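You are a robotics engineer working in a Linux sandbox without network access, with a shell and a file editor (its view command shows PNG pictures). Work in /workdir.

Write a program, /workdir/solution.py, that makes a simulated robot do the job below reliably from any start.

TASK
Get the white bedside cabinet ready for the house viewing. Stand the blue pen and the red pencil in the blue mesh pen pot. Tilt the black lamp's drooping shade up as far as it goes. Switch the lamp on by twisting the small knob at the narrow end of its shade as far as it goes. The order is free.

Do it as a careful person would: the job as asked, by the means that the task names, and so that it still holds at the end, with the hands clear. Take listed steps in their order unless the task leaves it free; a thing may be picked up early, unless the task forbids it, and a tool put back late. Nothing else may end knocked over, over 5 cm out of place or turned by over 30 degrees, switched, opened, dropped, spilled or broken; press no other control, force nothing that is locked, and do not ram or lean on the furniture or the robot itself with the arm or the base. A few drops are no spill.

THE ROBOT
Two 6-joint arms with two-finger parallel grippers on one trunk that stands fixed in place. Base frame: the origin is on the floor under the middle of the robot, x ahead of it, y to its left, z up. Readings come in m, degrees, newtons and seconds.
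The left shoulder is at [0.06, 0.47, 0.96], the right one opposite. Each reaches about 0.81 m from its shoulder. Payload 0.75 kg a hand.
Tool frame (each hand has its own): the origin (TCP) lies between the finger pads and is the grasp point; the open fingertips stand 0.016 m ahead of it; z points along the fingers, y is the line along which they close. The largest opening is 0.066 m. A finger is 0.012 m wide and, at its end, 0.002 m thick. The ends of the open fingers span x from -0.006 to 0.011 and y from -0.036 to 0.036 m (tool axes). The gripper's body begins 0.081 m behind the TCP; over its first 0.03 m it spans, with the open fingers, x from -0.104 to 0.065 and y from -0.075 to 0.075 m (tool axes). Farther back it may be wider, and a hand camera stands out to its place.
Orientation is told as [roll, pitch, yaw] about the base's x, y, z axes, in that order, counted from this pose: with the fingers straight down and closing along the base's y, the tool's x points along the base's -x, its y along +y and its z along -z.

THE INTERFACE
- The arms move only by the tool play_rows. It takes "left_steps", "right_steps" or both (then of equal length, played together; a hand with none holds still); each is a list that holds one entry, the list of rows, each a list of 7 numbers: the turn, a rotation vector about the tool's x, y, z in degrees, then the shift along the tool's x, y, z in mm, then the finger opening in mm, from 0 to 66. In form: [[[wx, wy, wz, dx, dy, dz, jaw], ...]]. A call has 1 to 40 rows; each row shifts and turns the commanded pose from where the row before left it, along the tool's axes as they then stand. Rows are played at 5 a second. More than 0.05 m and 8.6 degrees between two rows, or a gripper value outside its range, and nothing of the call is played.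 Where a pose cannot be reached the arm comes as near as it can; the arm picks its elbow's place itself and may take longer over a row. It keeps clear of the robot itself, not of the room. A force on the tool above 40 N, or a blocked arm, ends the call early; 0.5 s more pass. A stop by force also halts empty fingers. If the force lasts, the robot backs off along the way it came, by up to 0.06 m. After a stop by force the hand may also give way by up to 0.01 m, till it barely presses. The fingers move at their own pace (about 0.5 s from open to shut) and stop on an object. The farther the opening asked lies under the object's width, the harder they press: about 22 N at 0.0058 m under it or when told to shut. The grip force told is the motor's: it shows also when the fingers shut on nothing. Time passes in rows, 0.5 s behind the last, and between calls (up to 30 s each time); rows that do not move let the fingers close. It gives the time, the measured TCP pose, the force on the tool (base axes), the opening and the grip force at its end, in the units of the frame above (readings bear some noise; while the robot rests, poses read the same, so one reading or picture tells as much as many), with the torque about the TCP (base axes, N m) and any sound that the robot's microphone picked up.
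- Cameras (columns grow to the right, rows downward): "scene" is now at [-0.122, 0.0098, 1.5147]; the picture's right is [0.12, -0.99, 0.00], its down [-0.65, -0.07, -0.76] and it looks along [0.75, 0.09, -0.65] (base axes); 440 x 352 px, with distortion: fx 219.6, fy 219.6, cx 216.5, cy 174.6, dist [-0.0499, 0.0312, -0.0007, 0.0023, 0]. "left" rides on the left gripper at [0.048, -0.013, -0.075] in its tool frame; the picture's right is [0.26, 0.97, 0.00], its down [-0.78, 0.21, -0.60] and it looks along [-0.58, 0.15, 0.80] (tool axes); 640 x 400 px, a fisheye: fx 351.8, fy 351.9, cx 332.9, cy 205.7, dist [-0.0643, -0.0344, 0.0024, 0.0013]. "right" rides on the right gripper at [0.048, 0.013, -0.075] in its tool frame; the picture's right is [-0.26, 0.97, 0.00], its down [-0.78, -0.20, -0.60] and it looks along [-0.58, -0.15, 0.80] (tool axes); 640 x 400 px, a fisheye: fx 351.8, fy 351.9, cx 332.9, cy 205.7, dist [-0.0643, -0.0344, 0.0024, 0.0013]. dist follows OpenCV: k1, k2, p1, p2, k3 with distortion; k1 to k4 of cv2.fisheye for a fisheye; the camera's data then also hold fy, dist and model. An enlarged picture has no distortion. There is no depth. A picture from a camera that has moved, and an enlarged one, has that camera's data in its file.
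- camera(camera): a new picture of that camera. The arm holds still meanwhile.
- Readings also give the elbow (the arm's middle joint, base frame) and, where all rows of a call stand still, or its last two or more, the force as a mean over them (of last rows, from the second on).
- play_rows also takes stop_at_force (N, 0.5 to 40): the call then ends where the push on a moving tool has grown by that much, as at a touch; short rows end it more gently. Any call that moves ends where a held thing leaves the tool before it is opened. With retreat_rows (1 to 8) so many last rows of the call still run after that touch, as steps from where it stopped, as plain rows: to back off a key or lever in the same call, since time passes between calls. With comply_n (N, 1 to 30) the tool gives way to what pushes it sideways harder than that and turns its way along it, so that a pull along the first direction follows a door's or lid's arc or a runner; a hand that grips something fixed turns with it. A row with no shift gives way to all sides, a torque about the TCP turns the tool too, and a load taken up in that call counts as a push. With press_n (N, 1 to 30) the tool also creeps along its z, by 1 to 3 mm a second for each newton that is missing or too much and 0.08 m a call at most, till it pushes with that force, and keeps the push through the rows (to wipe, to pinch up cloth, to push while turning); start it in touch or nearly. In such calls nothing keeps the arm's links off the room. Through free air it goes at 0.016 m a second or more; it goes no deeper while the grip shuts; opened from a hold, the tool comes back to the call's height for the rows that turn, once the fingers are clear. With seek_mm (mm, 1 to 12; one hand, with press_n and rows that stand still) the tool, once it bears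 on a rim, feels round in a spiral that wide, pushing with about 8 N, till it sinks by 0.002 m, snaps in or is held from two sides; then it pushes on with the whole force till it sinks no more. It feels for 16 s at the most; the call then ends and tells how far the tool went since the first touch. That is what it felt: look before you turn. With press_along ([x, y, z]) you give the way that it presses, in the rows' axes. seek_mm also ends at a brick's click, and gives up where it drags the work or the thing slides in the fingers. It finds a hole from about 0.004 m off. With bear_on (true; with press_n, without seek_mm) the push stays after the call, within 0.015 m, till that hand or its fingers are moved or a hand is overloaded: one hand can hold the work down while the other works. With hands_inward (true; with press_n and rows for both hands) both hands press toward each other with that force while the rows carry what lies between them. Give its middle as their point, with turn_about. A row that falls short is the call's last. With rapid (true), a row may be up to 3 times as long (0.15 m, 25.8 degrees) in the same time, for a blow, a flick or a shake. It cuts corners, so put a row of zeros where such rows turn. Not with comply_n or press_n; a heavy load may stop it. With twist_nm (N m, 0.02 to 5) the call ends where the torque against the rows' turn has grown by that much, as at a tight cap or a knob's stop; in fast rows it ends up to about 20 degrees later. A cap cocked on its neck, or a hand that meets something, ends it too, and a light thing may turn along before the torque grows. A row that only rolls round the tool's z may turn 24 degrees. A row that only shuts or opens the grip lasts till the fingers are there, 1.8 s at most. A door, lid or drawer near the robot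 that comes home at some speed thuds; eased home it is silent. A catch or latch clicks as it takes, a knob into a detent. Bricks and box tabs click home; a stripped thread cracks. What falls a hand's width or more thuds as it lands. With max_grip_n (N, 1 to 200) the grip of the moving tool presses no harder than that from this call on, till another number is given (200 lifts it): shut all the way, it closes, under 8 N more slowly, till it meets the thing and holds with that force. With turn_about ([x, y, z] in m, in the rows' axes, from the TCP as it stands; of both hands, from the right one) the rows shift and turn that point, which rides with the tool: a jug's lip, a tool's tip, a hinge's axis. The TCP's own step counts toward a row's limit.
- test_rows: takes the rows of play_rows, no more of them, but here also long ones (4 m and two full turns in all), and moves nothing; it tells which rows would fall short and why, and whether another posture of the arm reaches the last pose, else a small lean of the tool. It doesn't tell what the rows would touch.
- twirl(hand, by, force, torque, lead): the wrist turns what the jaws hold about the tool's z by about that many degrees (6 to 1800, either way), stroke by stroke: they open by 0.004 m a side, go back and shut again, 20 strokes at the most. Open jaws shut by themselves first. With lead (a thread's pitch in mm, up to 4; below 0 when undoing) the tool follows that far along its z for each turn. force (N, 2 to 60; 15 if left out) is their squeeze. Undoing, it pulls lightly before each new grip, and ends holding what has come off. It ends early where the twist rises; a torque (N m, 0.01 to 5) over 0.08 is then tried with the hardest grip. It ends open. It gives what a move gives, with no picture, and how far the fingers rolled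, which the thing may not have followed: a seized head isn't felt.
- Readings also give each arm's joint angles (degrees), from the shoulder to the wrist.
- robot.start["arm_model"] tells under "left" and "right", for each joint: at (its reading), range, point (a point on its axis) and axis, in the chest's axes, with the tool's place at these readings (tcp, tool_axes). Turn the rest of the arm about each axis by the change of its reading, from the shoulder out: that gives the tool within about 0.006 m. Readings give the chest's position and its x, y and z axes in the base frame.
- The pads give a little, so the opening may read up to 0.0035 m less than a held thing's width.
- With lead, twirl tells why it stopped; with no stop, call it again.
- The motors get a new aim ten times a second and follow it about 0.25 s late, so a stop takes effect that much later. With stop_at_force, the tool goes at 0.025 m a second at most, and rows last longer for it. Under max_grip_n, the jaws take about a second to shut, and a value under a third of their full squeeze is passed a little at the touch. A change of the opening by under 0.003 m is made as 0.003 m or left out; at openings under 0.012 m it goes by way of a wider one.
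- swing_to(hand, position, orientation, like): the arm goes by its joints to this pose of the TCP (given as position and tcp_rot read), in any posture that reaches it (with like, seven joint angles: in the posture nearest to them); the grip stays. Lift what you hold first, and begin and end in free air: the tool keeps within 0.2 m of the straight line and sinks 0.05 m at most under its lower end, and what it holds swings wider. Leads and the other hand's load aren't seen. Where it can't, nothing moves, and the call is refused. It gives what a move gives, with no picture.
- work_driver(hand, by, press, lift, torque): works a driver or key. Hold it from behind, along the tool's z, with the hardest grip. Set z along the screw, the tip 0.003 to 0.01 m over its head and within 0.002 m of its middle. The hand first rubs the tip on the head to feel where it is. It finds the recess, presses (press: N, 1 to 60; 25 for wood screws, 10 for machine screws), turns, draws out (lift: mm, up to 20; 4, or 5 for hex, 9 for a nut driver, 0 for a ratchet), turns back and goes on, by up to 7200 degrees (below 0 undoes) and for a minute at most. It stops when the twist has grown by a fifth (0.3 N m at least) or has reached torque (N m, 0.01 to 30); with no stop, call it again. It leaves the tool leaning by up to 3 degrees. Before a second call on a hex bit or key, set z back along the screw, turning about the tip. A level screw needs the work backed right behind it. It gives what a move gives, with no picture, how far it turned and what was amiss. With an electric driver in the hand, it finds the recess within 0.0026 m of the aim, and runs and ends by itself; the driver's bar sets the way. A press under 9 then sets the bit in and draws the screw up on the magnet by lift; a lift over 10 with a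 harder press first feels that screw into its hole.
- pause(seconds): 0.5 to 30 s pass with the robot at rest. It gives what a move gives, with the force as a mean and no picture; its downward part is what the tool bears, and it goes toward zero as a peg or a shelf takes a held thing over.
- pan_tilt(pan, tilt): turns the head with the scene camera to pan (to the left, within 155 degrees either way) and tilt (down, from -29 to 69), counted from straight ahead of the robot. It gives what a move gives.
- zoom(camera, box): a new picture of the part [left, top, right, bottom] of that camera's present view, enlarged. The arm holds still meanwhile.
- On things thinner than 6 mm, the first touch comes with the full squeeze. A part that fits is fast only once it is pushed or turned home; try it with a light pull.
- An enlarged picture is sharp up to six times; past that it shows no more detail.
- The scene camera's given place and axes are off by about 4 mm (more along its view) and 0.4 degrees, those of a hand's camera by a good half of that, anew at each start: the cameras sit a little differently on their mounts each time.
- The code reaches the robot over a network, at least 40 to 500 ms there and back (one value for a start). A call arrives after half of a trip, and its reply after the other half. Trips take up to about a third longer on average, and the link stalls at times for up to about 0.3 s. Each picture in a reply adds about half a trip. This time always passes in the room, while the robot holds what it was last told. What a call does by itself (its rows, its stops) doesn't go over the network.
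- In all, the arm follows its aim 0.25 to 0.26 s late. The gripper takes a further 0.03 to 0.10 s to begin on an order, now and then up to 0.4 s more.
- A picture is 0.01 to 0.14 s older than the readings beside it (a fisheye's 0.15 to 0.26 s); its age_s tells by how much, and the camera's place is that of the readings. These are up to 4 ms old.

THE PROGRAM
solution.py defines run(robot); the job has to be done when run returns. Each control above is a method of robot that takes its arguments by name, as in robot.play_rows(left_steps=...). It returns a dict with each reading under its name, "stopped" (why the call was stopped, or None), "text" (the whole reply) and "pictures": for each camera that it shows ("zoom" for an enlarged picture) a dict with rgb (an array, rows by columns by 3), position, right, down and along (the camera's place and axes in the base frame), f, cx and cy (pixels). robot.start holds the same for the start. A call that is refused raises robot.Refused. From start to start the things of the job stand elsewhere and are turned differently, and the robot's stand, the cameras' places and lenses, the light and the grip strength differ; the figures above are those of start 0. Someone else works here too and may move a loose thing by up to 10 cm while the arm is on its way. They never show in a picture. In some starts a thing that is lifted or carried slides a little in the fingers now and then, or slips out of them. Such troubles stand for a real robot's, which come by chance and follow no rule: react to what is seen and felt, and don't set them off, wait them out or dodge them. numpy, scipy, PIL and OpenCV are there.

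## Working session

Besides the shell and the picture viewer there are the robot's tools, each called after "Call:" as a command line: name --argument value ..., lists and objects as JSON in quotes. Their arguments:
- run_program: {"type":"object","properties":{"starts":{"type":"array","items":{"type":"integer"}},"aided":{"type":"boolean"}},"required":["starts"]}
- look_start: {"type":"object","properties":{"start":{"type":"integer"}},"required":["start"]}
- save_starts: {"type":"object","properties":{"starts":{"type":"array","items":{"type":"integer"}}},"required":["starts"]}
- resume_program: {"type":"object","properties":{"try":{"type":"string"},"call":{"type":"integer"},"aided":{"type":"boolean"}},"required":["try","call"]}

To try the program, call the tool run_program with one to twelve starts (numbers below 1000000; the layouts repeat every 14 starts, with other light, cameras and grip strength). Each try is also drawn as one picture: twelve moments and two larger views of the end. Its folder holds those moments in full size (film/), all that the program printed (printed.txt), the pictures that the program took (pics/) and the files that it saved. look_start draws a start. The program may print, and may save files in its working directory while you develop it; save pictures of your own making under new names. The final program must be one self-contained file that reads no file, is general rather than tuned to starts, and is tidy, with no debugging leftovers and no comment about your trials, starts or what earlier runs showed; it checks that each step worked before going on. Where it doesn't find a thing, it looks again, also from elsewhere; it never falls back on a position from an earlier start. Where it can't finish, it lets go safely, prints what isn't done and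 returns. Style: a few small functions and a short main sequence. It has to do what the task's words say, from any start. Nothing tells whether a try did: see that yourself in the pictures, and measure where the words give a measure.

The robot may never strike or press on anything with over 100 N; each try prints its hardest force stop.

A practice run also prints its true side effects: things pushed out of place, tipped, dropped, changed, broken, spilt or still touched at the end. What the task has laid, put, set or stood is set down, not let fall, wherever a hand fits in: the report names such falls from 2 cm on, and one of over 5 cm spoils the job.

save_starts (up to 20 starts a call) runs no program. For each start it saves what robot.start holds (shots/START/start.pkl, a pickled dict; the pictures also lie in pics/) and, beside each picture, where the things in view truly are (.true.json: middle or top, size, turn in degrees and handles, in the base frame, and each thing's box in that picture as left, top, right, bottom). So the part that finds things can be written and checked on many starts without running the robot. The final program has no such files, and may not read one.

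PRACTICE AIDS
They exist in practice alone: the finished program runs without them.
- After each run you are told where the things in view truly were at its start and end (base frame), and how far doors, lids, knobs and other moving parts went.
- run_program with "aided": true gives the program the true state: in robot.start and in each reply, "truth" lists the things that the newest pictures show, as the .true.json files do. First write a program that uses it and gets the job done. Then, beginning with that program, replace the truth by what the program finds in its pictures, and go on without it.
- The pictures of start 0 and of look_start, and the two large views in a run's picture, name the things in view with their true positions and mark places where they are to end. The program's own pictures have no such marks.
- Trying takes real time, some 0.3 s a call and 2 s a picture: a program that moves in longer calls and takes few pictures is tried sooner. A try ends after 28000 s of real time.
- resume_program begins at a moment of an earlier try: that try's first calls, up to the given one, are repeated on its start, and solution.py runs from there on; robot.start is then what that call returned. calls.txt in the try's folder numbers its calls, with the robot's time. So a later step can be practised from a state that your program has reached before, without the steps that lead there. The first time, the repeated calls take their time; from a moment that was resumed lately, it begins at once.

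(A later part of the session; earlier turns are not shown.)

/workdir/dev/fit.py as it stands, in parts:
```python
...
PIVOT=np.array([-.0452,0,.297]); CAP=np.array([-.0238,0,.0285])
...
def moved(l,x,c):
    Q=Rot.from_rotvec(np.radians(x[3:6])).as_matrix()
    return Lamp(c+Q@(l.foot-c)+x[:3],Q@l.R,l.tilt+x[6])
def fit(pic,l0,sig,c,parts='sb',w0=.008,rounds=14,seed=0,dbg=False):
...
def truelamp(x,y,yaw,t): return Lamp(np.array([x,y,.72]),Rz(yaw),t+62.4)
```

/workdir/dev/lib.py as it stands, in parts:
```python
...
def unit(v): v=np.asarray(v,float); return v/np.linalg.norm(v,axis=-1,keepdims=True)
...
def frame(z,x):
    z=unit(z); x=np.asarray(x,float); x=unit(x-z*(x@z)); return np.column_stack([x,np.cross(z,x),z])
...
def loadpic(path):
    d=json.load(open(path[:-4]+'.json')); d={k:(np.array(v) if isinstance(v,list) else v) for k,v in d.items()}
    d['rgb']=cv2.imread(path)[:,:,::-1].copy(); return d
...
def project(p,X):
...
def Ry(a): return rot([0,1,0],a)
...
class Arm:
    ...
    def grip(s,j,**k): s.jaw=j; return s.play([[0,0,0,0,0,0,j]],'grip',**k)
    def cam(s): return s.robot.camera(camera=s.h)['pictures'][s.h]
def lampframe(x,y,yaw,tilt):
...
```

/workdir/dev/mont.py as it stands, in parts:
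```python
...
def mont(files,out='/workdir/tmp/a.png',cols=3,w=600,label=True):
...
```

View /workdir/tmp/a.png

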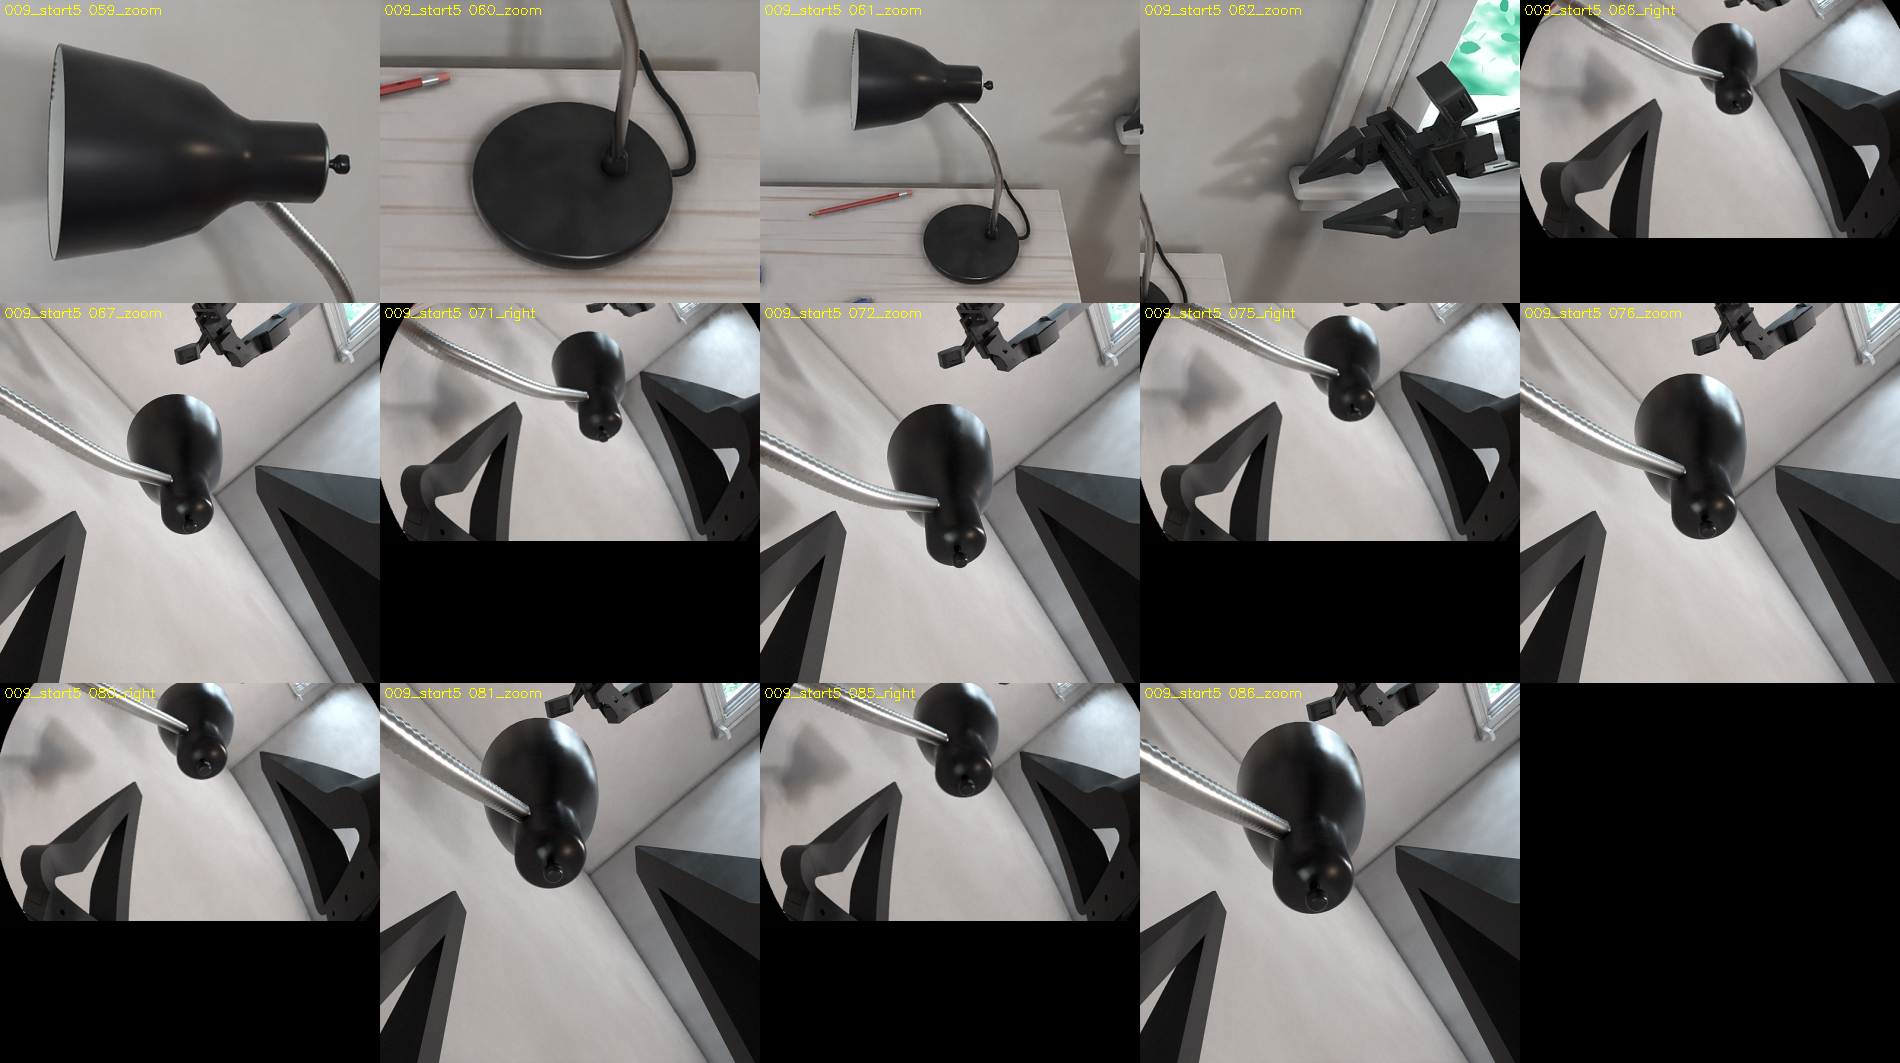

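```bash
cd /workdir/dev; cat > calib.py <<'EOF'
from fit import *; from mont import mont
from scipy.optimize import least_squares
SH0=np.array([(-156,57),(-120,52.5),(-90,46),(-72,41),(-50,25),(-42,22.3),(-3,22),(0,18),(1,2.6),(9,2.6),(10,5.2),(15,5.2),(17,3),(17.2,0)],float)
BA0=np.array([(0,70),(8,74),(18,74),(22,66)],float)
NE0=np.array([(30,50),(33,100),(32,140),(24,189),(8,226),(-13,257),(-39,289)],float)
def unpack(g):
    a=SH0.size;b=a+BA0.size;c=b+len(NE0)
    N=NE0.copy();N[:,0]+=g[b:c]
    return SH0+g[:a].reshape(-1,2),BA0+g[a:b].reshape(-1,2),N,5.3+g[c],g[c+1:c+6]
NG=SH0.size+BA0.size+len(NE0)+6
def lathe2(P,P0,rim=False):
    d=np.diff(P,axis=0); d0=np.diff(P0,axis=0); sl=np.arctan2(-d[:,1],d[:,0]); s0=np.arctan2(-d0[:,1],d0[:,0]); out=[]
    if rim: out+=[(*P[0],b) for b in np.arange(-3.0,s0[0],.06)]
    for i,a in enumerate(sl):
        n=max(1,int(np.linalg.norm(d0[i])/2))
        out+=[(*(P[i]+d[i]*(k+.5)/n),a) for k in range(n)]
        if i+1<len(sl): out+=[(*P[i+1],b) for b in np.arange(s0[i],s0[i+1],.06)]
    s,r,a=np.array(out).T[:,:,None]; phi=np.linspace(0,2*np.pi,120,endpoint=False)
    return np.stack([r*np.cos(phi),r*np.sin(phi),s+0*phi],-1).reshape(-1,3)/1000,np.stack([np.cos(a)*np.cos(phi),np.cos(a)*np.sin(phi),np.sin(a)+0*phi],-1).reshape(-1,3)
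from functools import lru_cache
@lru_cache(200)
def local(g):
    sh,ba,ne,nr,e=unpack(np.array(g)); ps,ns=lathe2(sh,SH0,True); pb,nb=lathe2(ba,BA0)
    P=[ps,pb];Nn=[ns,nb];K=[np.full(len(ps),1),np.full(len(pb),0)]
    for i in range(len(ne)-1):
        a,b=[np.array([x,0,z]) for x,z in ne[i:i+2]]
        p,n=lathe2(np.array([(0,nr),(np.linalg.norm(b-a),nr)]),np.array([(0,5),(20,5.)])); F=frame(b-a,[0,1,0])
        P.append(a/1000+p@F.T);Nn.append(n@F.T);K.append(np.full(len(p),2))
    return np.vstack(P),np.vstack(Nn),np.concatenate(K),e
def world(g,l,idx=slice(None)):
    p,n,k,e=local(tuple(g)); p,n,k=p[idx].copy(),n[idx].copy(),k[idx]; S=Ry(l.tilt+e[4]); m=k==1
    p[m]=PIVOT+[e[0]/1000,0,e[1]/1000]+(p[m]+CAP+[e[2]/1000,0,e[3]/1000])@S.T; n[m]=n[m]@S.T
    return l.foot+p@l.R.T,n@l.R.T,k
T0=(.46,-.095,-82,-28);T1=(.474,-.089,-83,34.9)
SC=[('003_start5/pics/001_zoom',T0),('003_start5/pics/003_zoom',T0),('005_start5/pics/003_zoom',T0),('006_start5/pics/030_zoom',(.472,-.09,-80,4.3)),('009_start5/pics/059_zoom',T1),('009_start5/pics/060_zoom',T1),('009_start5/pics/061_zoom',T1)]
HC=[('009_start5/pics/%s_zoom'%i,T1) for i in ('067','072','076','081','086')]+[('006_start5/pics/%s_right'%i,T0) for i in ('005','012')]+[('003_start5/pics/004_zoom',T0)]
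V=[]
for f,T in SC: V.append(dict(p=loadpic('../runs/'+f+'.png'),l=truelamp(*T),j=0))
X=[np.array([0,0,0,0,0,0.])]
X[0]=fit(V[2]['p'],V[2]['l'],[.004]*3+[.4]*3+[.1],V[2]['p']['position'])[2][:6]
for f,T in HC:
    p=loadpic('../runs/'+f+'.png'); l=truelamp(*T); X.append(fit(p,l,[.01]*3+[3]*3+[.1],p['position'],'sn')[2][:6]); V.append(dict(p=p,l=l,j=len(X)-1))
X=np.array(X); g=np.zeros(NG)
def lam(v,X): return moved(v['l'],np.append(X[v['j']],0),v['p']['position'])
for it,rng_ in enumerate((6,5,4,3,2,2)):
    for v in V:
        p,n,k=world(g,lam(v,X)); pic=v['p']; m=np.abs((unit(p-pic['position'])*n).sum(1)); i=np.argsort(m); i=i[m[i]<.035]
        uv=project(pic,p[i]); i=i[np.unique(np.round(uv/5),axis=0,return_index=True)[1]]
        uv=project(pic,p[i]); nn=project(pic,p[i]+.001*n[i])-uv; s=np.linalg.norm(nn,axis=1); nn=unit(nn)
        G=cv2.GaussianBlur((pic['rgb'].astype(np.float32).mean(2)),(0,0),.8)
        t=np.linspace(-1,1,41)[None]*np.maximum(rng_*s[:,None]*.6,2.5)
        S=lambda o:map_coordinates(G,(uv[:,None]+(t+o)[...,None]*nn[:,None]).transpose(2,0,1)[::-1],order=1,cval=np.nan)
        d=np.nan_to_num(S(1)-S(-1)); d=np.where((k[i]==2)[:,None],np.abs(d),d); b=d.argmax(1); r=np.arange(len(i))
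        ok=(d[r,b]>30)&(b>0)&(b<40)&((k[i]==2)|(S(-3)[r,b]<70))
        v.update(i=i[ok],t=(uv+t[r,b][:,None]*nn)[ok],n=nn[ok],w=np.where(k[i][ok]==2,.4,1))
    def res(z):
        g=z[:NG];X=z[NG:].reshape(-1,6)*([.001]*3+[1]*3); o=[g/4,X[0]/([.004]*3+[.4]*3),(X[1:]/([.02]*3+[6]*3)).ravel(),g[-5:]/[.4,.4,1,1,.4]]
        for v in V: o.append(((project(v['p'],world(g,lam(v,X),v['i'])[0])-v['t'])*v['n']).sum(1)*v['w'])
        return np.concatenate(o)
    z=np.concatenate([g,(X/([.001]*3+[1]*3)).ravel()]); r=least_squares(res,z,loss='cauchy',f_scale=1,max_nfev=6,diff_step=None)
    g=r.x[:NG];X=r.x[NG:].reshape(-1,6)*([.001]*3+[1]*3); print(it,len(r.fun),np.median(np.abs(r.fun)))
np.set_printoptions(precision=1)
for u in unpack(g): print(np.round(u,1).tolist())
np.set_printoptions(precision=4);print(X)
ims=[]
for v in V:
    im=v['p']['rgb'][:,:,::-1].copy(); im=cv2.resize(im,None,fx=2,fy=2)
    for u in project(v['p'],world(g,lam(v,X),v['i'])[0]): cv2.circle(im,tuple(((u+.5)*2).astype(int).tolist()),1,(0,255,0),-1)
    ims.append(im)
mont([ims[i] for i in (0,4,6,8,11,14)],cols=3,w=620)
EOF
time python3 calib.py
```

```text
0 2272 0.3703453483792558
1 2334 0.3503752585370702
2 2483 0.3204713261781174
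3 2457 0.28619681532025204
4 2412 0.27427147501520766
5 2420 0.27315409010517855
[[-149.4, 58.0], [-118.5, 52.9], [-97.4, 48.7], [-71.1, 41.0], [-52.0, 26.5], [-42.2, 22.4], [-4.9, 22.4], [-0.4, 19.0], [1.3, 2.6], [9.0, 2.0], [9.6, 4.9], [15.1, 5.2], [16.0, 4.4], [17.2, 0.1]]
[[-0.0, 70.0], [7.5, 72.8], [17.8, 72.9], [22.0, 66.0]]
[[30.2, 50.0], [29.7, 100.0], [31.6, 140.0], [18.1, 189.0], [4.6, 226.0], [-17.3, 257.0], [-42.0, 289.0]]
5.1
[0.1, -0.2, 0.6, -0.1, -0.2]
[[ 0.0063 -0.0021  0.0027 -0.0912  0.5484  0.0228]
 [-0.016   0.0076 -0.0033 -5.6908  0.4577  1.5991]
 [-0.0165  0.0075 -0.0066 -5.3141 -0.2412  1.1228]
 [-0.0151  0.0081 -0.005  -5.5558  0.06    0.9909]
 [-0.0126  0.0097 -0.0061 -5.3611 -0.9448  0.5387]
 [-0.0139  0.0086 -0.0056 -5.3297  0.1798  0.8959]
 [-0.0134  0.0073  0.0068 -7.009  -1.8084 -0.4939]
 [-0.0135  0.0039  0.0016 -6.236  -2.4644 -0.564 ]
 [-0.0052  0.0238 -0.0012  1.3224 -3.7796 -3.9911]]
real	0m20.382s
user	0m29.544s
sys	0m1.306s
```

View /workdir/tmp/a.png

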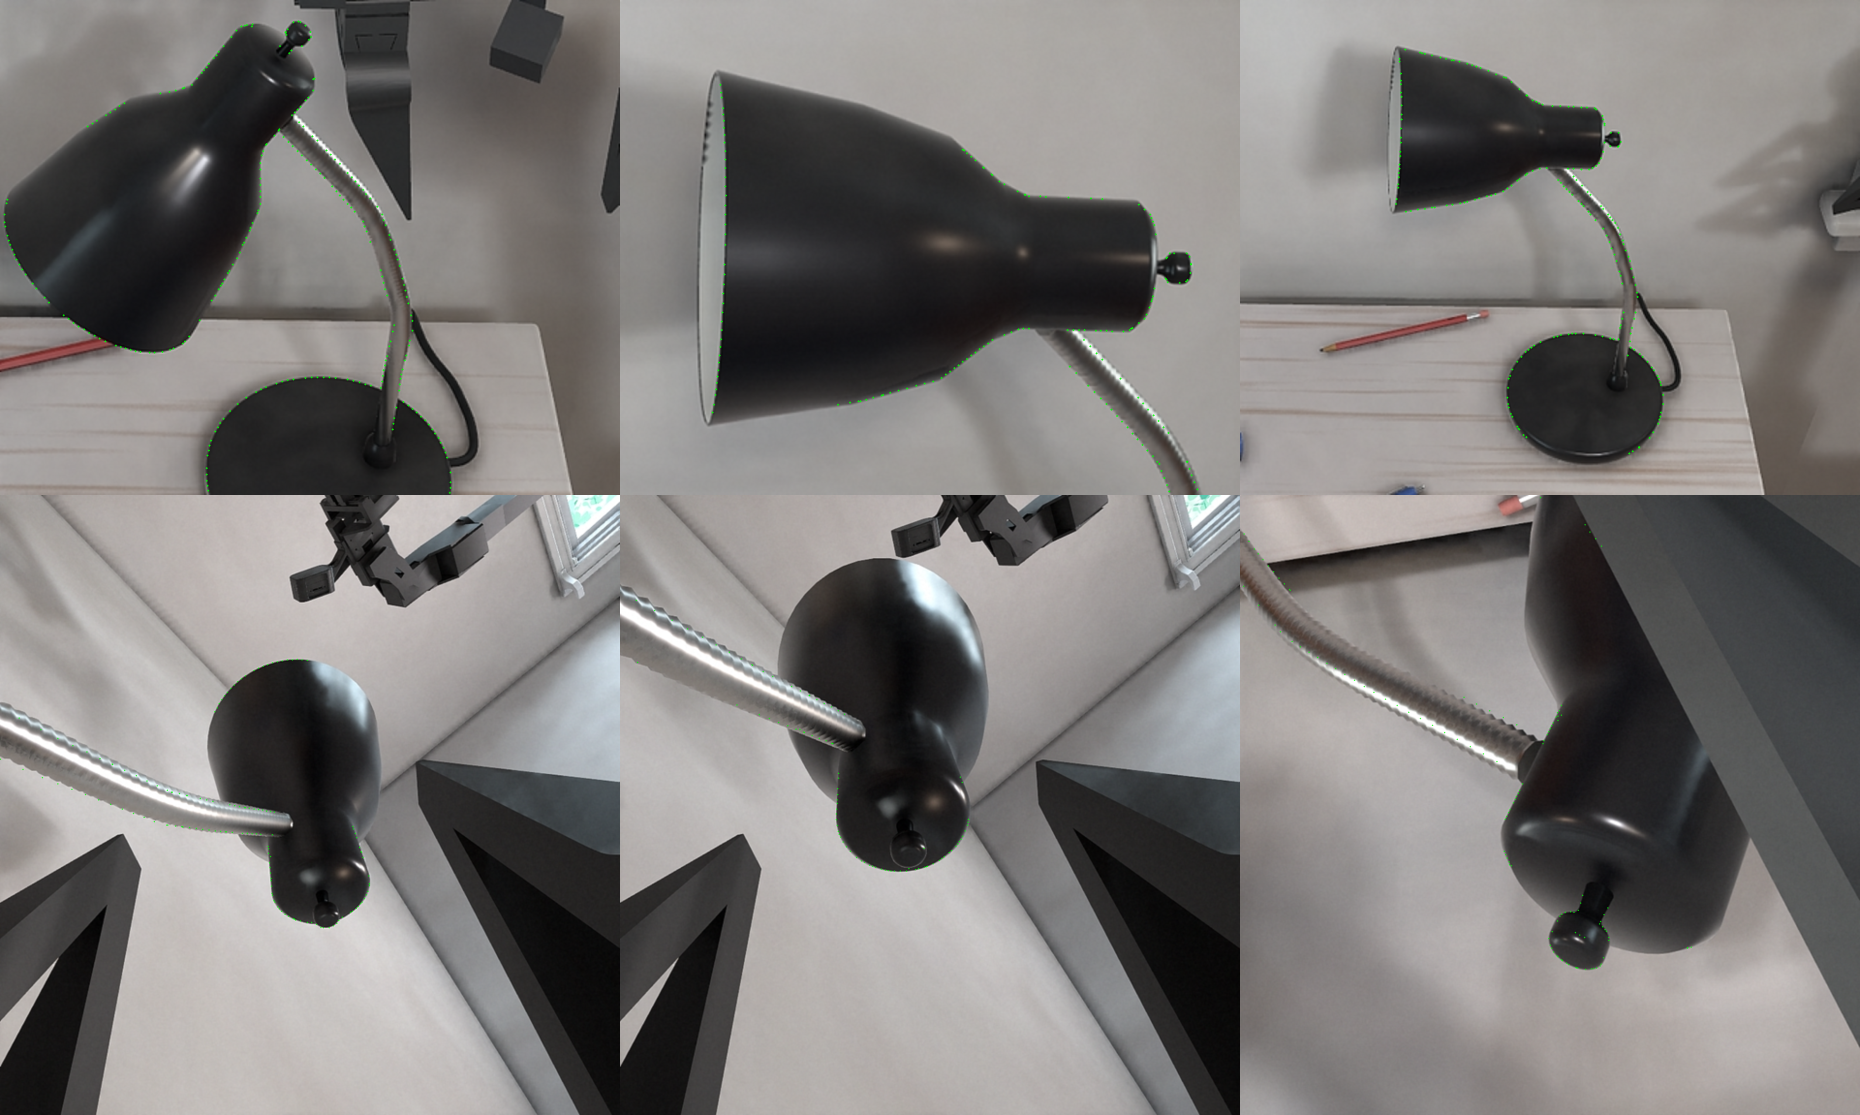

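```bash
cd /workdir/dev; cat > sol.py <<'EOF'
"""Tidy the bedside cabinet: raise the lamp's shade, switch the lamp on, pot the pen and the pencil.

The head camera tells where things are. The arms' readings are off by centimetres, so every
contact is aimed afresh with the camera of the hand that makes it.
"""
import itertools
import warnings
from collections import namedtuple

import cv2
import numpy as np
from scipy.ndimage import map_coordinates
from scipy.spatial import cKDTree
from scipy.spatial.transform import Rotation

warnings.filterwarnings("ignore", "Gimbal lock")

X, Y, Z = np.eye(3)
DOWN = np.diag([-1.0, 1.0, -1.0])       # tool axes with the fingers straight down
TOP = 0.72                              # height of the cabinet
POT_RADIUS, POT_HEIGHT = 0.04, 0.098


class Failed(Exception):
    """A step did not work out."""


# ---------------------------------------------------------------- geometry

def unit(v):
    return v / np.linalg.norm(v, axis=-1, keepdims=True)


def turn(axis, degrees):
    return Rotation.from_rotvec(axis * np.radians(degrees)).as_matrix()


def frame(z, x):
    """Axes with the given z, and x as near as can be to the given one."""
    z = unit(z)
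    x = unit(x - z * (x @ z))
    return np.column_stack([x, np.cross(z, x), z])


def lathe(profile):
    """Points and normals of the surface swept round z by a profile of (z, radius) in mm."""
    corners = np.array(profile) / 1000
    edges = np.diff(corners, axis=0)
    slopes = np.arctan2(-edges[:, 1], edges[:, 0])
    rings = []
    for corner, edge, slope, before in zip(corners, edges, slopes, [slopes[0], *slopes]):
        rings += [(*corner, s) for s in np.arange(before, slope, 0.07)]
        count = int(np.linalg.norm(edge) / 0.003) + 1
        rings += [(*(corner + edge * (i + 0.5) / count), slope) for i in range(count)]
    z, r, slope = np.array(rings).T[:, :, None]
    angle = np.radians(np.arange(0, 360, 4))
    radial = np.column_stack([np.cos(angle), np.sin(angle), 0 * angle])
    points = r[..., None] * radial + z[..., None] * Z
    normals = np.cos(slope)[..., None] * radial + np.sin(slope)[..., None] * Z
    return np.stack([points, normals]).reshape(2, -1, 3)


def placed(skin, origin, axes):
    return np.stack([origin + skin[0] @ axes.T, skin[1] @ axes.T])


def tube(path, radius):
    """Points and normals of a tube along a path given in mm."""
    path = np.array(path, float)
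    return np.hstack([placed(lathe([(0, radius), (np.linalg.norm(b - a), radius)]), a / 1000, frame(b - a, Y))
                      for a, b in zip(path, path[1:])])


class Lamp(namedtuple("Lamp", "foot axes tilt")):
    """The lamp. Its x points away from the shade's mouth and its y along the hinge; tilt is the
    angle of the shade's axis from the vertical."""
    BASE = lathe([(0, 70), (7.5, 73), (18, 73), (22, 66)])
    STEM = tube([(30, 0, 50), (30, 0, 100), (31, 0, 140), (19, 0, 189), (4, 0, 226), (-17, 0, 257),
                 (-42, 0, 289)], 5.1)
    SHADE = lathe([(-148, 57), (-149.4, 58), (-118.5, 52.9), (-97.4, 48.7), (-71.1, 41), (-52, 26.5),
                   (-42.2, 22.4), (-4.9, 22.4), (-0.4, 19), (1.3, 2.3), (9, 2.3), (9.6, 5), (15.5, 5), (17, 0)])
    CHROME = np.repeat([False, True, False], [BASE.shape[1], STEM.shape[1], SHADE.shape[1]])
    RAISED = 97.2

    def at(self, *point):
        return self.foot + self.axes @ point

    def shade(self):
        """Middle of the shade's narrow end, and axes with z along the knob and x to the underside."""
        axes = self.axes @ turn(Y, self.tilt)
        return self.at(-0.0451, 0, 0.2968) + axes @ [-0.0232, 0, 0.0284], axes

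    def skin(self):
        return np.hstack([placed(self.BASE, self.foot, self.axes), placed(self.STEM, self.foot, self.axes),
                          placed(self.SHADE, *self.shade())])

    def changed(self, change, centre):
        """The lamp shifted (m), turned about centre and tilted (degrees) by these seven numbers."""
        spin = Rotation.from_rotvec(change[3:6], degrees=True).as_matrix()
        return Lamp(centre + spin @ (self.foot - centre) + change[:3], spin @ self.axes, self.tilt + change[6])


# ---------------------------------------------------------------- seeing

def project(pic, points):
    """Pixels of points given in the base frame."""
    local = (points - pic["position"]) @ np.column_stack([pic["right"], pic["down"], pic["along"]])
    across = np.linalg.norm(local[..., :2], axis=-1, keepdims=True) + 1e-9
    angle = np.minimum(np.arctan2(across, local[..., 2:]), 1.3)
    if pic.get("model") == "fisheye":
        radius = angle * np.polyval([*pic["dist"][::-1], 1], angle ** 2)
    else:
        radius = np.tan(angle)
        if "dist" in pic:
            radius *= np.polyval([pic["dist"][1], pic["dist"][0], 1], np.minimum(radius, 1) ** 2)
    return local[..., :2] * radius / across * [pic["f"], pic.get("fy", pic["f"])] + [pic["cx"], pic["cy"]]


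def close_up(robot, view, centre, size):
    """Enlarged head-camera picture that shows size metres round a point."""
    middle = project(view, centre)
    half = np.array([1.25, 1]) * size * view["f"] / np.linalg.norm(centre - view["position"])
    box = np.clip([middle - half, middle + half], 0, view["rgb"].shape[1::-1])
    return robot.zoom(camera="scene", box=box.round().astype(int).ravel().tolist())["pictures"]["zoom"]


def outline(pic, skin, spacing):
    """Indices of evenly spread skin points that lie on its outline in the picture."""
    facing = np.abs((unit(skin[0] - pic["position"]) * skin[1]).sum(1))
    edge = np.argsort(facing)[:np.count_nonzero(facing < 0.04)]
    outside = skin[0, edge] + 0.002 * skin[1, edge] - pic["position"]
    cells = np.round(unit(outside) * np.linalg.norm(outside, axis=1).mean() / spacing)
    return edge[np.unique(cells, axis=0, return_index=True)[1]]


def fit_lamp(pic, guess, spread, centre):
    """Lay the lamp's outline on the picture's edges by a narrowing random search round guess.
    Returns the lamp and the share of its outline that was found."""
    light = np.log(cv2.GaussianBlur(pic["rgb"].mean(2), (0, 0), 0.8) + 20)
    rng, spread = np.random.default_rng(0), np.array(spread, float)
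    change, scatter, count = np.zeros(7), 1.5 * np.diag(spread ** 2), 6000
    for width in np.geomspace(0.01, 0.0004, 20):
        edge = outline(pic, guess.changed(change, centre).skin(), max(width, 0.003))
        chrome = Lamp.CHROME[edge]

        def probes(c):
            points, normals = guess.changed(c, centre).skin()[:, edge]
            inward = np.minimum(width, np.where(chrome, 0.004, 1))[:, None] * normals
            return project(pic, np.stack([points - inward, points + width * normals]))

        pixels = probes(change)
        slopes = np.array([(probes(change + step) - pixels) * 10 for step in np.diag(spread) / 10])
        tries = rng.multivariate_normal(change, scatter, count)
        moved = pixels + np.tensordot((tries - change) / spread, slopes, 1)
        inside, outside = map_coordinates(light, np.moveaxis(moved, -1, 0)[::-1], order=1, cval=np.nan).swapaxes(0, 1)
        contrast = np.nan_to_num(outside - inside)
        found = np.clip(np.where(chrome, np.abs(contrast), contrast) / 0.5, 0, 1).mean(1)
        best = np.argsort(0.002 * ((tries / spread) ** 2).sum(1) - found)[:50]
        change, count = tries[best].mean(0), 500
        scatter = 1.7 * np.cov(tries[best].T) + 1e-4 * np.diag(spread ** 2)
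        if width > 0.0015:
            share = found[best].mean()
    return guess.changed(change, centre), share
EOF
cat > t5.py <<'EOF'
from lib import loadpic; from mont import mont; import time
from sol import *
np.set_printoptions(precision=1,suppress=True)
def TL(x,y,yaw,t): return Lamp(np.array([x,y,.72]),turn(Z,yaw),t+62.2)
def overlay(pic,ls,sc=1):
    im=cv2.resize(pic['rgb'][:,:,::-1].copy(),None,fx=sc,fy=sc,interpolation=cv2.INTER_CUBIC)
    for l,col in zip(ls,[(0,255,0),(0,0,255)]):
        s=l.skin()
        for u,v in project(pic,s[0,outline(pic,s,.003)]):
            if abs(u)<3000 and abs(v)<3000: cv2.circle(im,(int((u+.5)*sc),int((v+.5)*sc)),1,col,-1)
    return im
if __name__=='__main__':
  T0=(.46,-.095,-82,-28);T1=(.474,-.089,-83,34.9)
  ims=[]
  for f,T in (('005_start5/pics/003_zoom',T0),('006_start5/pics/030_zoom',(.472,-.09,-80,4.3)),('006_start5/pics/040_zoom',(.474,-.089,-83,35)),('007_start5/pics/069_zoom',T1)):
    p=loadpic('../runs/'+f+'.png'); l0=TL(T[0]+.01,T[1]-.01,T[2]+12,T[3]-10); t=time.time()
    l,s=fit_lamp(p,l0,[.015,.015,.004,.3,.3,15,15],l0.foot); print(f,round(s,2),(l.foot-TL(*T).foot)*1000,Rotation.from_matrix(l.axes).as_euler('xyz',degrees=True),round(l.tilt-62.2,1),'cap err',(l.shade()[0]-TL(*T).shade()[0])*1000,time.time()-t)
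    ims.append(overlay(p,[l],sc=1))
  for f,T in [('006_start5/pics/%s_right'%i,T0) for i in ('005','008','012')]+[('007_start5/pics/%s_right'%i,T1) for i in ('064','068','080')]+[('009_start5/pics/%s'%i,T1) for i in '066_right 067_zoom 071_right 072_zoom 075_right 076_zoom 080_right 081_zoom 085_right 086_zoom'.split()]:
    p=loadpic('../runs/'+f+'.png'); l0=TL(*T); t=time.time()
    l,s=fit_lamp(p,l0,[.01]*3+[3]*3+[.5],p['position'])
    print(f,round(s,2),Rotation.from_matrix(l.axes@l0.axes.T).as_rotvec(degrees=True),'cap',(l.shade()[0]-l0.shade()[0])*1000,'neck',(l.at(.03,0,.13)-l0.at(.03,0,.13))*1000)
    ims.append(overlay(p,[l]))
  mont([ims[i] for i in (2,3,8,9,12,18)],cols=3,w=500)
EOF
python3 t5.py
```

```text
005_start5/pics/003_zoom 0.8 [-0.7 -3.2 -3.5] [ -0.4  -0.1 -82.7] -28.2 cap err [ 2.5 -2.2 -3.5] 0.7296223640441895
006_start5/pics/030_zoom 0.65 [ 0.9 -3.2 -5.3] [ -0.6  -0.  -80.1] 4.4 cap err [ 4.6 -2.5 -5.3] 0.6452507972717285
006_start5/pics/040_zoom 0.67 [ 2.9 -2.9 -6.7] [ -0.8   0.4 -83. ] 35.0 cap err [ 7.6 -4.3 -6.7] 0.6320981979370117
007_start5/pics/069_zoom 0.79 [ 2.6 -3.2 -7.3] [ -0.7   0.1 -83.8] 34.4 cap err [ 6.9 -3.  -7. ] 0.6103982925415039
006_start5/pics/005_right 0.59 [-6.3 -1.5 -0.3] cap [-15.3  27.  -27.1] neck [-10.4   5.  -17. ]
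006_start5/pics/008_right 0.55 [-4.8 -1.4 -0.1] cap [-17.   25.  -23.5] neck [-12.3   8.4 -16. ]
006_start5/pics/012_right 0.5 [-6.3 -2.2 -0.2] cap [-19.6  26.1 -18.3] neck [-12.4   4.5  -8.1]
007_start5/pics/064_right 0.2 [-0.9  0.1  0.7] cap [-13.9  18.1 -16.9] neck [-13.6  15.1 -16.1]
007_start5/pics/068_right 0.18 [1.4 0.5 2.4] cap [-13.7  17.5 -16.3] neck [-13.6  22.4 -17.3]
007_start5/pics/080_right 0.5 [-5.6  0.3  0.1] cap [-10.6  16.8 -22.8] neck [-11.5  -0.9 -17.3]
009_start5/pics/066_right 0.41 [-5.4  0.1  1.6] cap [-19.9  26.3 -21.7] neck [-18.8   9.1 -16.9]
009_start5/pics/067_zoom 0.4 [-5.5  0.3  1.5] cap [-20.5  22.8 -23.3] neck [-20.3   5.3 -18.2]
009_start5/pics/071_right 0.4 [-5.1 -0.5  1.1] cap [-19.8  25.1 -18.6] neck [-17.1   8.6 -14. ]
009_start5/pics/072_zoom 0.36 [-5.4 -0.1  1.1] cap [-20.1  22.4 -19.8] neck [-18.7   5.1 -14.7]
009_start5/pics/075_right 0.33 [-6.5  1.3  1.8] cap [-15.3  26.6 -15.2] neck [-17.6   5.7  -9.3]
009_start5/pics/076_zoom 0.38 [-5.1 -0.4  0.7] cap [-17.9  19.3 -20. ] neck [-15.8   2.9 -15.3]
009_start5/pics/080_right 0.29 [-2.7 -0.7 -1.2] cap [-11.7  35.3  -9.9] neck [-10.4  26.5  -7.6]
009_start5/pics/081_zoom 0.32 [-2.7 -1.  -1.2] cap [-14.9  25.  -16.3] neck [-12.8  16.1 -13.9]
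009_start5/pics/085_right 0.33 [-2.4 -1.2 -1.7] cap [-11.6  31.6  -8.1] neck [-9.1 23.5 -6. ]
009_start5/pics/086_zoom 0.31 [-5.4 -0.6  0.1] cap [-16.1  17.  -17.5] neck [-14.   -0.1 -12.3]
```

View /workdir/tmp/a.png

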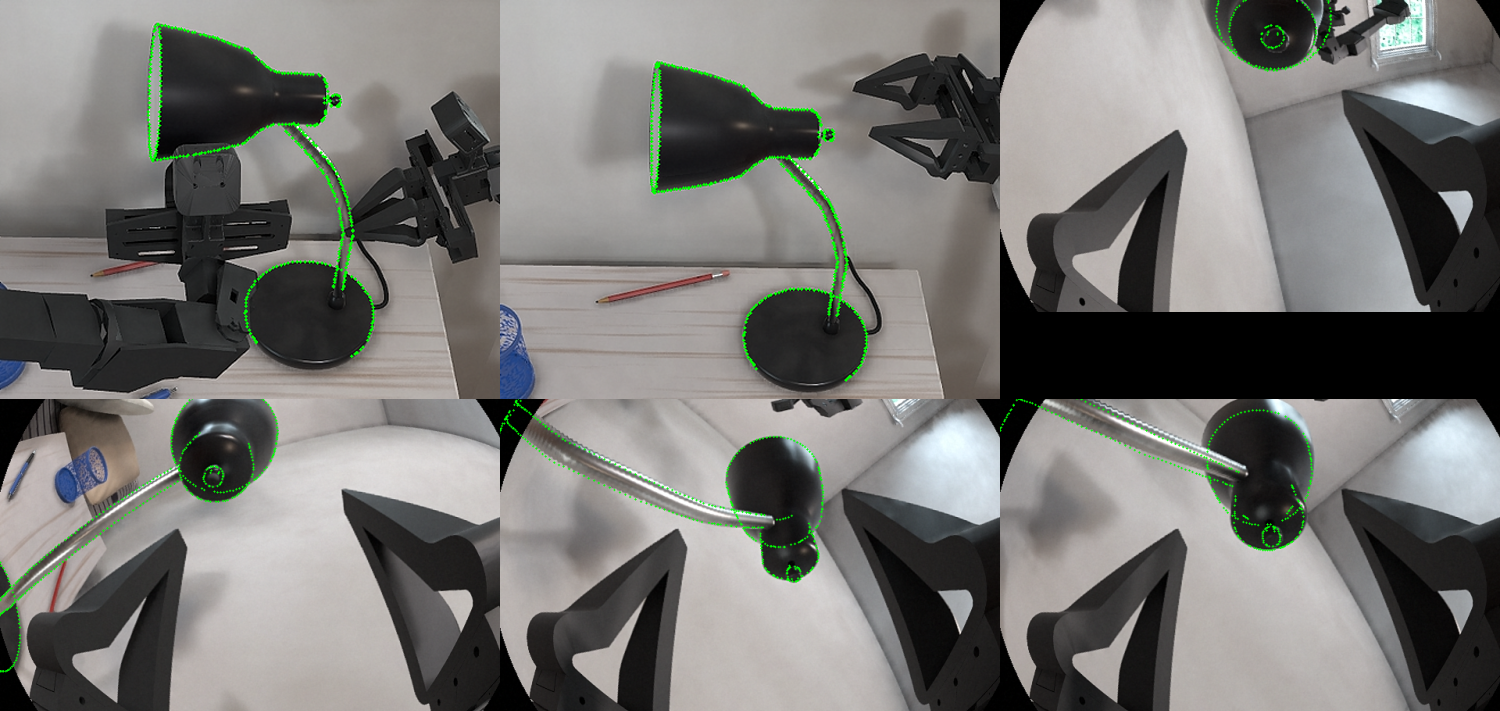

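```bash
cd /workdir; ls; ls dev runs; cat dev/sol.py
```

```text
dev
pics
runs
shots
solution.py
start0
tmp
dev:
__pycache__
calib.py
fit.py
lib.py
mont.py
sol.py
t1.py
t2.py
t3.py
t4.py
t5.py

runs:
002_start1
003_start5
004_start5
005_start5
006_start5
007_start5
008_start5
009_start5
"""Tidy the bedside cabinet: raise the lamp's shade, switch the lamp on, pot the pen and the pencil.

The head camera tells where things are. The arms' readings are off by centimetres, so every
contact is aimed afresh with the camera of the hand that makes it.
"""
import itertools
import warnings
from collections import namedtuple

import cv2
import numpy as np
from scipy.ndimage import map_coordinates
from scipy.spatial import cKDTree
from scipy.spatial.transform import Rotation

warnings.filterwarnings("ignore", "Gimbal lock")

X, Y, Z = np.eye(3)
DOWN = np.diag([-1.0, 1.0, -1.0])       # tool axes with the fingers straight down
TOP = 0.72                              # height of the cabinet
POT_RADIUS, POT_HEIGHT = 0.04, 0.098


class Failed(Exception):
    """A step did not work out."""


# ---------------------------------------------------------------- geometry

def unit(v):
    return v / np.linalg.norm(v, axis=-1, keepdims=True)


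def turn(axis, degrees):
    return Rotation.from_rotvec(axis * np.radians(degrees)).as_matrix()


def frame(z, x):
    """Axes with the given z, and x as near as can be to the given one."""
    z = unit(z)
    x = unit(x - z * (x @ z))
    return np.column_stack([x, np.cross(z, x), z])


def lathe(profile):
    """Points and normals of the surface swept round z by a profile of (z, radius) in mm."""
    corners = np.array(profile) / 1000
    edges = np.diff(corners, axis=0)
    slopes = np.arctan2(-edges[:, 1], edges[:, 0])
    rings = []
    for corner, edge, slope, before in zip(corners, edges, slopes, [slopes[0], *slopes]):
        rings += [(*corner, s) for s in np.arange(before, slope, 0.07)]
        count = int(np.linalg.norm(edge) / 0.003) + 1
        rings += [(*(corner + edge * (i + 0.5) / count), slope) for i in range(count)]
    z, r, slope = np.array(rings).T[:, :, None]
    angle = np.radians(np.arange(0, 360, 4))
    radial = np.column_stack([np.cos(angle), np.sin(angle), 0 * angle])
    points = r[..., None] * radial + z[..., None] * Z
    normals = np.cos(slope)[..., None] * radial + np.sin(slope)[..., None] * Z
    return np.stack([points, normals]).reshape(2, -1, 3)


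def placed(skin, origin, axes):
    return np.stack([origin + skin[0] @ axes.T, skin[1] @ axes.T])


def tube(path, radius):
    """Points and normals of a tube along a path given in mm."""
    path = np.array(path, float)
    return np.hstack([placed(lathe([(0, radius), (np.linalg.norm(b - a), radius)]), a / 1000, frame(b - a, Y))
                      for a, b in zip(path, path[1:])])


class Lamp(namedtuple("Lamp", "foot axes tilt")):
    """The lamp. Its x points away from the shade's mouth and its y along the hinge; tilt is the
    angle of the shade's axis from the vertical."""
    BASE = lathe([(0, 70), (7.5, 73), (18, 73), (22, 66)])
    STEM = tube([(30, 0, 50), (30, 0, 100), (31, 0, 140), (19, 0, 189), (4, 0, 226), (-17, 0, 257),
                 (-42, 0, 289)], 5.1)
    SHADE = lathe([(-148, 57), (-149.4, 58), (-118.5, 52.9), (-97.4, 48.7), (-71.1, 41), (-52, 26.5),
                   (-42.2, 22.4), (-4.9, 22.4), (-0.4, 19), (1.3, 2.3), (9, 2.3), (9.6, 5), (15.5, 5), (17, 0)])
    CHROME = np.repeat([False, True, False], [BASE.shape[1], STEM.shape[1], SHADE.shape[1]])
    RAISED = 97.2

    def at(self, *point):
        return self.foot + self.axes @ point

    def shade(self):
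        """Middle of the shade's narrow end, and axes with z along the knob and x to the underside."""
        axes = self.axes @ turn(Y, self.tilt)
        return self.at(-0.0451, 0, 0.2968) + axes @ [-0.0232, 0, 0.0284], axes

    def skin(self):
        return np.hstack([placed(self.BASE, self.foot, self.axes), placed(self.STEM, self.foot, self.axes),
                          placed(self.SHADE, *self.shade())])

    def changed(self, change, centre):
        """The lamp shifted (m), turned about centre and tilted (degrees) by these seven numbers."""
        spin = Rotation.from_rotvec(change[3:6], degrees=True).as_matrix()
        return Lamp(centre + spin @ (self.foot - centre) + change[:3], spin @ self.axes, self.tilt + change[6])


# ---------------------------------------------------------------- seeing

def project(pic, points):
    """Pixels of points given in the base frame."""
    local = (points - pic["position"]) @ np.column_stack([pic["right"], pic["down"], pic["along"]])
    across = np.linalg.norm(local[..., :2], axis=-1, keepdims=True) + 1e-9
    angle = np.minimum(np.arctan2(across, local[..., 2:]), 1.3)
    if pic.get("model") == "fisheye":
        radius = angle * np.polyval([*pic["dist"][::-1], 1], angle ** 2)
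    else:
        radius = np.tan(angle)
        if "dist" in pic:
            radius *= np.polyval([pic["dist"][1], pic["dist"][0], 1], np.minimum(radius, 1) ** 2)
    return local[..., :2] * radius / across * [pic["f"], pic.get("fy", pic["f"])] + [pic["cx"], pic["cy"]]


def close_up(robot, view, centre, size):
    """Enlarged head-camera picture that shows size metres round a point."""
    middle = project(view, centre)
    half = np.array([1.25, 1]) * size * view["f"] / np.linalg.norm(centre - view["position"])
    box = np.clip([middle - half, middle + half], 0, view["rgb"].shape[1::-1])
    return robot.zoom(camera="scene", box=box.round().astype(int).ravel().tolist())["pictures"]["zoom"]


def outline(pic, skin, spacing):
    """Indices of evenly spread skin points that lie on its outline in the picture."""
    facing = np.abs((unit(skin[0] - pic["position"]) * skin[1]).sum(1))
    edge = np.argsort(facing)[:np.count_nonzero(facing < 0.04)]
    outside = skin[0, edge] + 0.002 * skin[1, edge] - pic["position"]
    cells = np.round(unit(outside) * np.linalg.norm(outside, axis=1).mean() / spacing)
    return edge[np.unique(cells, axis=0, return_index=True)[1]]


def fit_lamp(pic, guess, spread, centre):
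    """Lay the lamp's outline on the picture's edges by a narrowing random search round guess.
    Returns the lamp and the share of its outline that was found."""
    light = np.log(cv2.GaussianBlur(pic["rgb"].mean(2), (0, 0), 0.8) + 20)
    rng, spread = np.random.default_rng(0), np.array(spread, float)
    change, scatter, count = np.zeros(7), 1.5 * np.diag(spread ** 2), 6000
    for width in np.geomspace(0.01, 0.0004, 20):
        edge = outline(pic, guess.changed(change, centre).skin(), max(width, 0.003))
        chrome = Lamp.CHROME[edge]

        def probes(c):
            points, normals = guess.changed(c, centre).skin()[:, edge]
            inward = np.minimum(width, np.where(chrome, 0.004, 1))[:, None] * normals
            return project(pic, np.stack([points - inward, points + width * normals]))

        pixels = probes(change)
        slopes = np.array([(probes(change + step) - pixels) * 10 for step in np.diag(spread) / 10])
        tries = rng.multivariate_normal(change, scatter, count)
        moved = pixels + np.tensordot((tries - change) / spread, slopes, 1)
        inside, outside = map_coordinates(light, np.moveaxis(moved, -1, 0)[::-1], order=1, cval=np.nan).swapaxes(0, 1)
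        contrast = np.nan_to_num(outside - inside)
        found = np.clip(np.where(chrome, np.abs(contrast), contrast) / 0.5, 0, 1).mean(1)
        best = np.argsort(0.002 * ((tries / spread) ** 2).sum(1) - found)[:50]
        change, count = tries[best].mean(0), 500
        scatter = 1.7 * np.cov(tries[best].T) + 1e-4 * np.diag(spread ** 2)
        if width > 0.0015:
            share = found[best].mean()
    return guess.changed(change, centre), share
```

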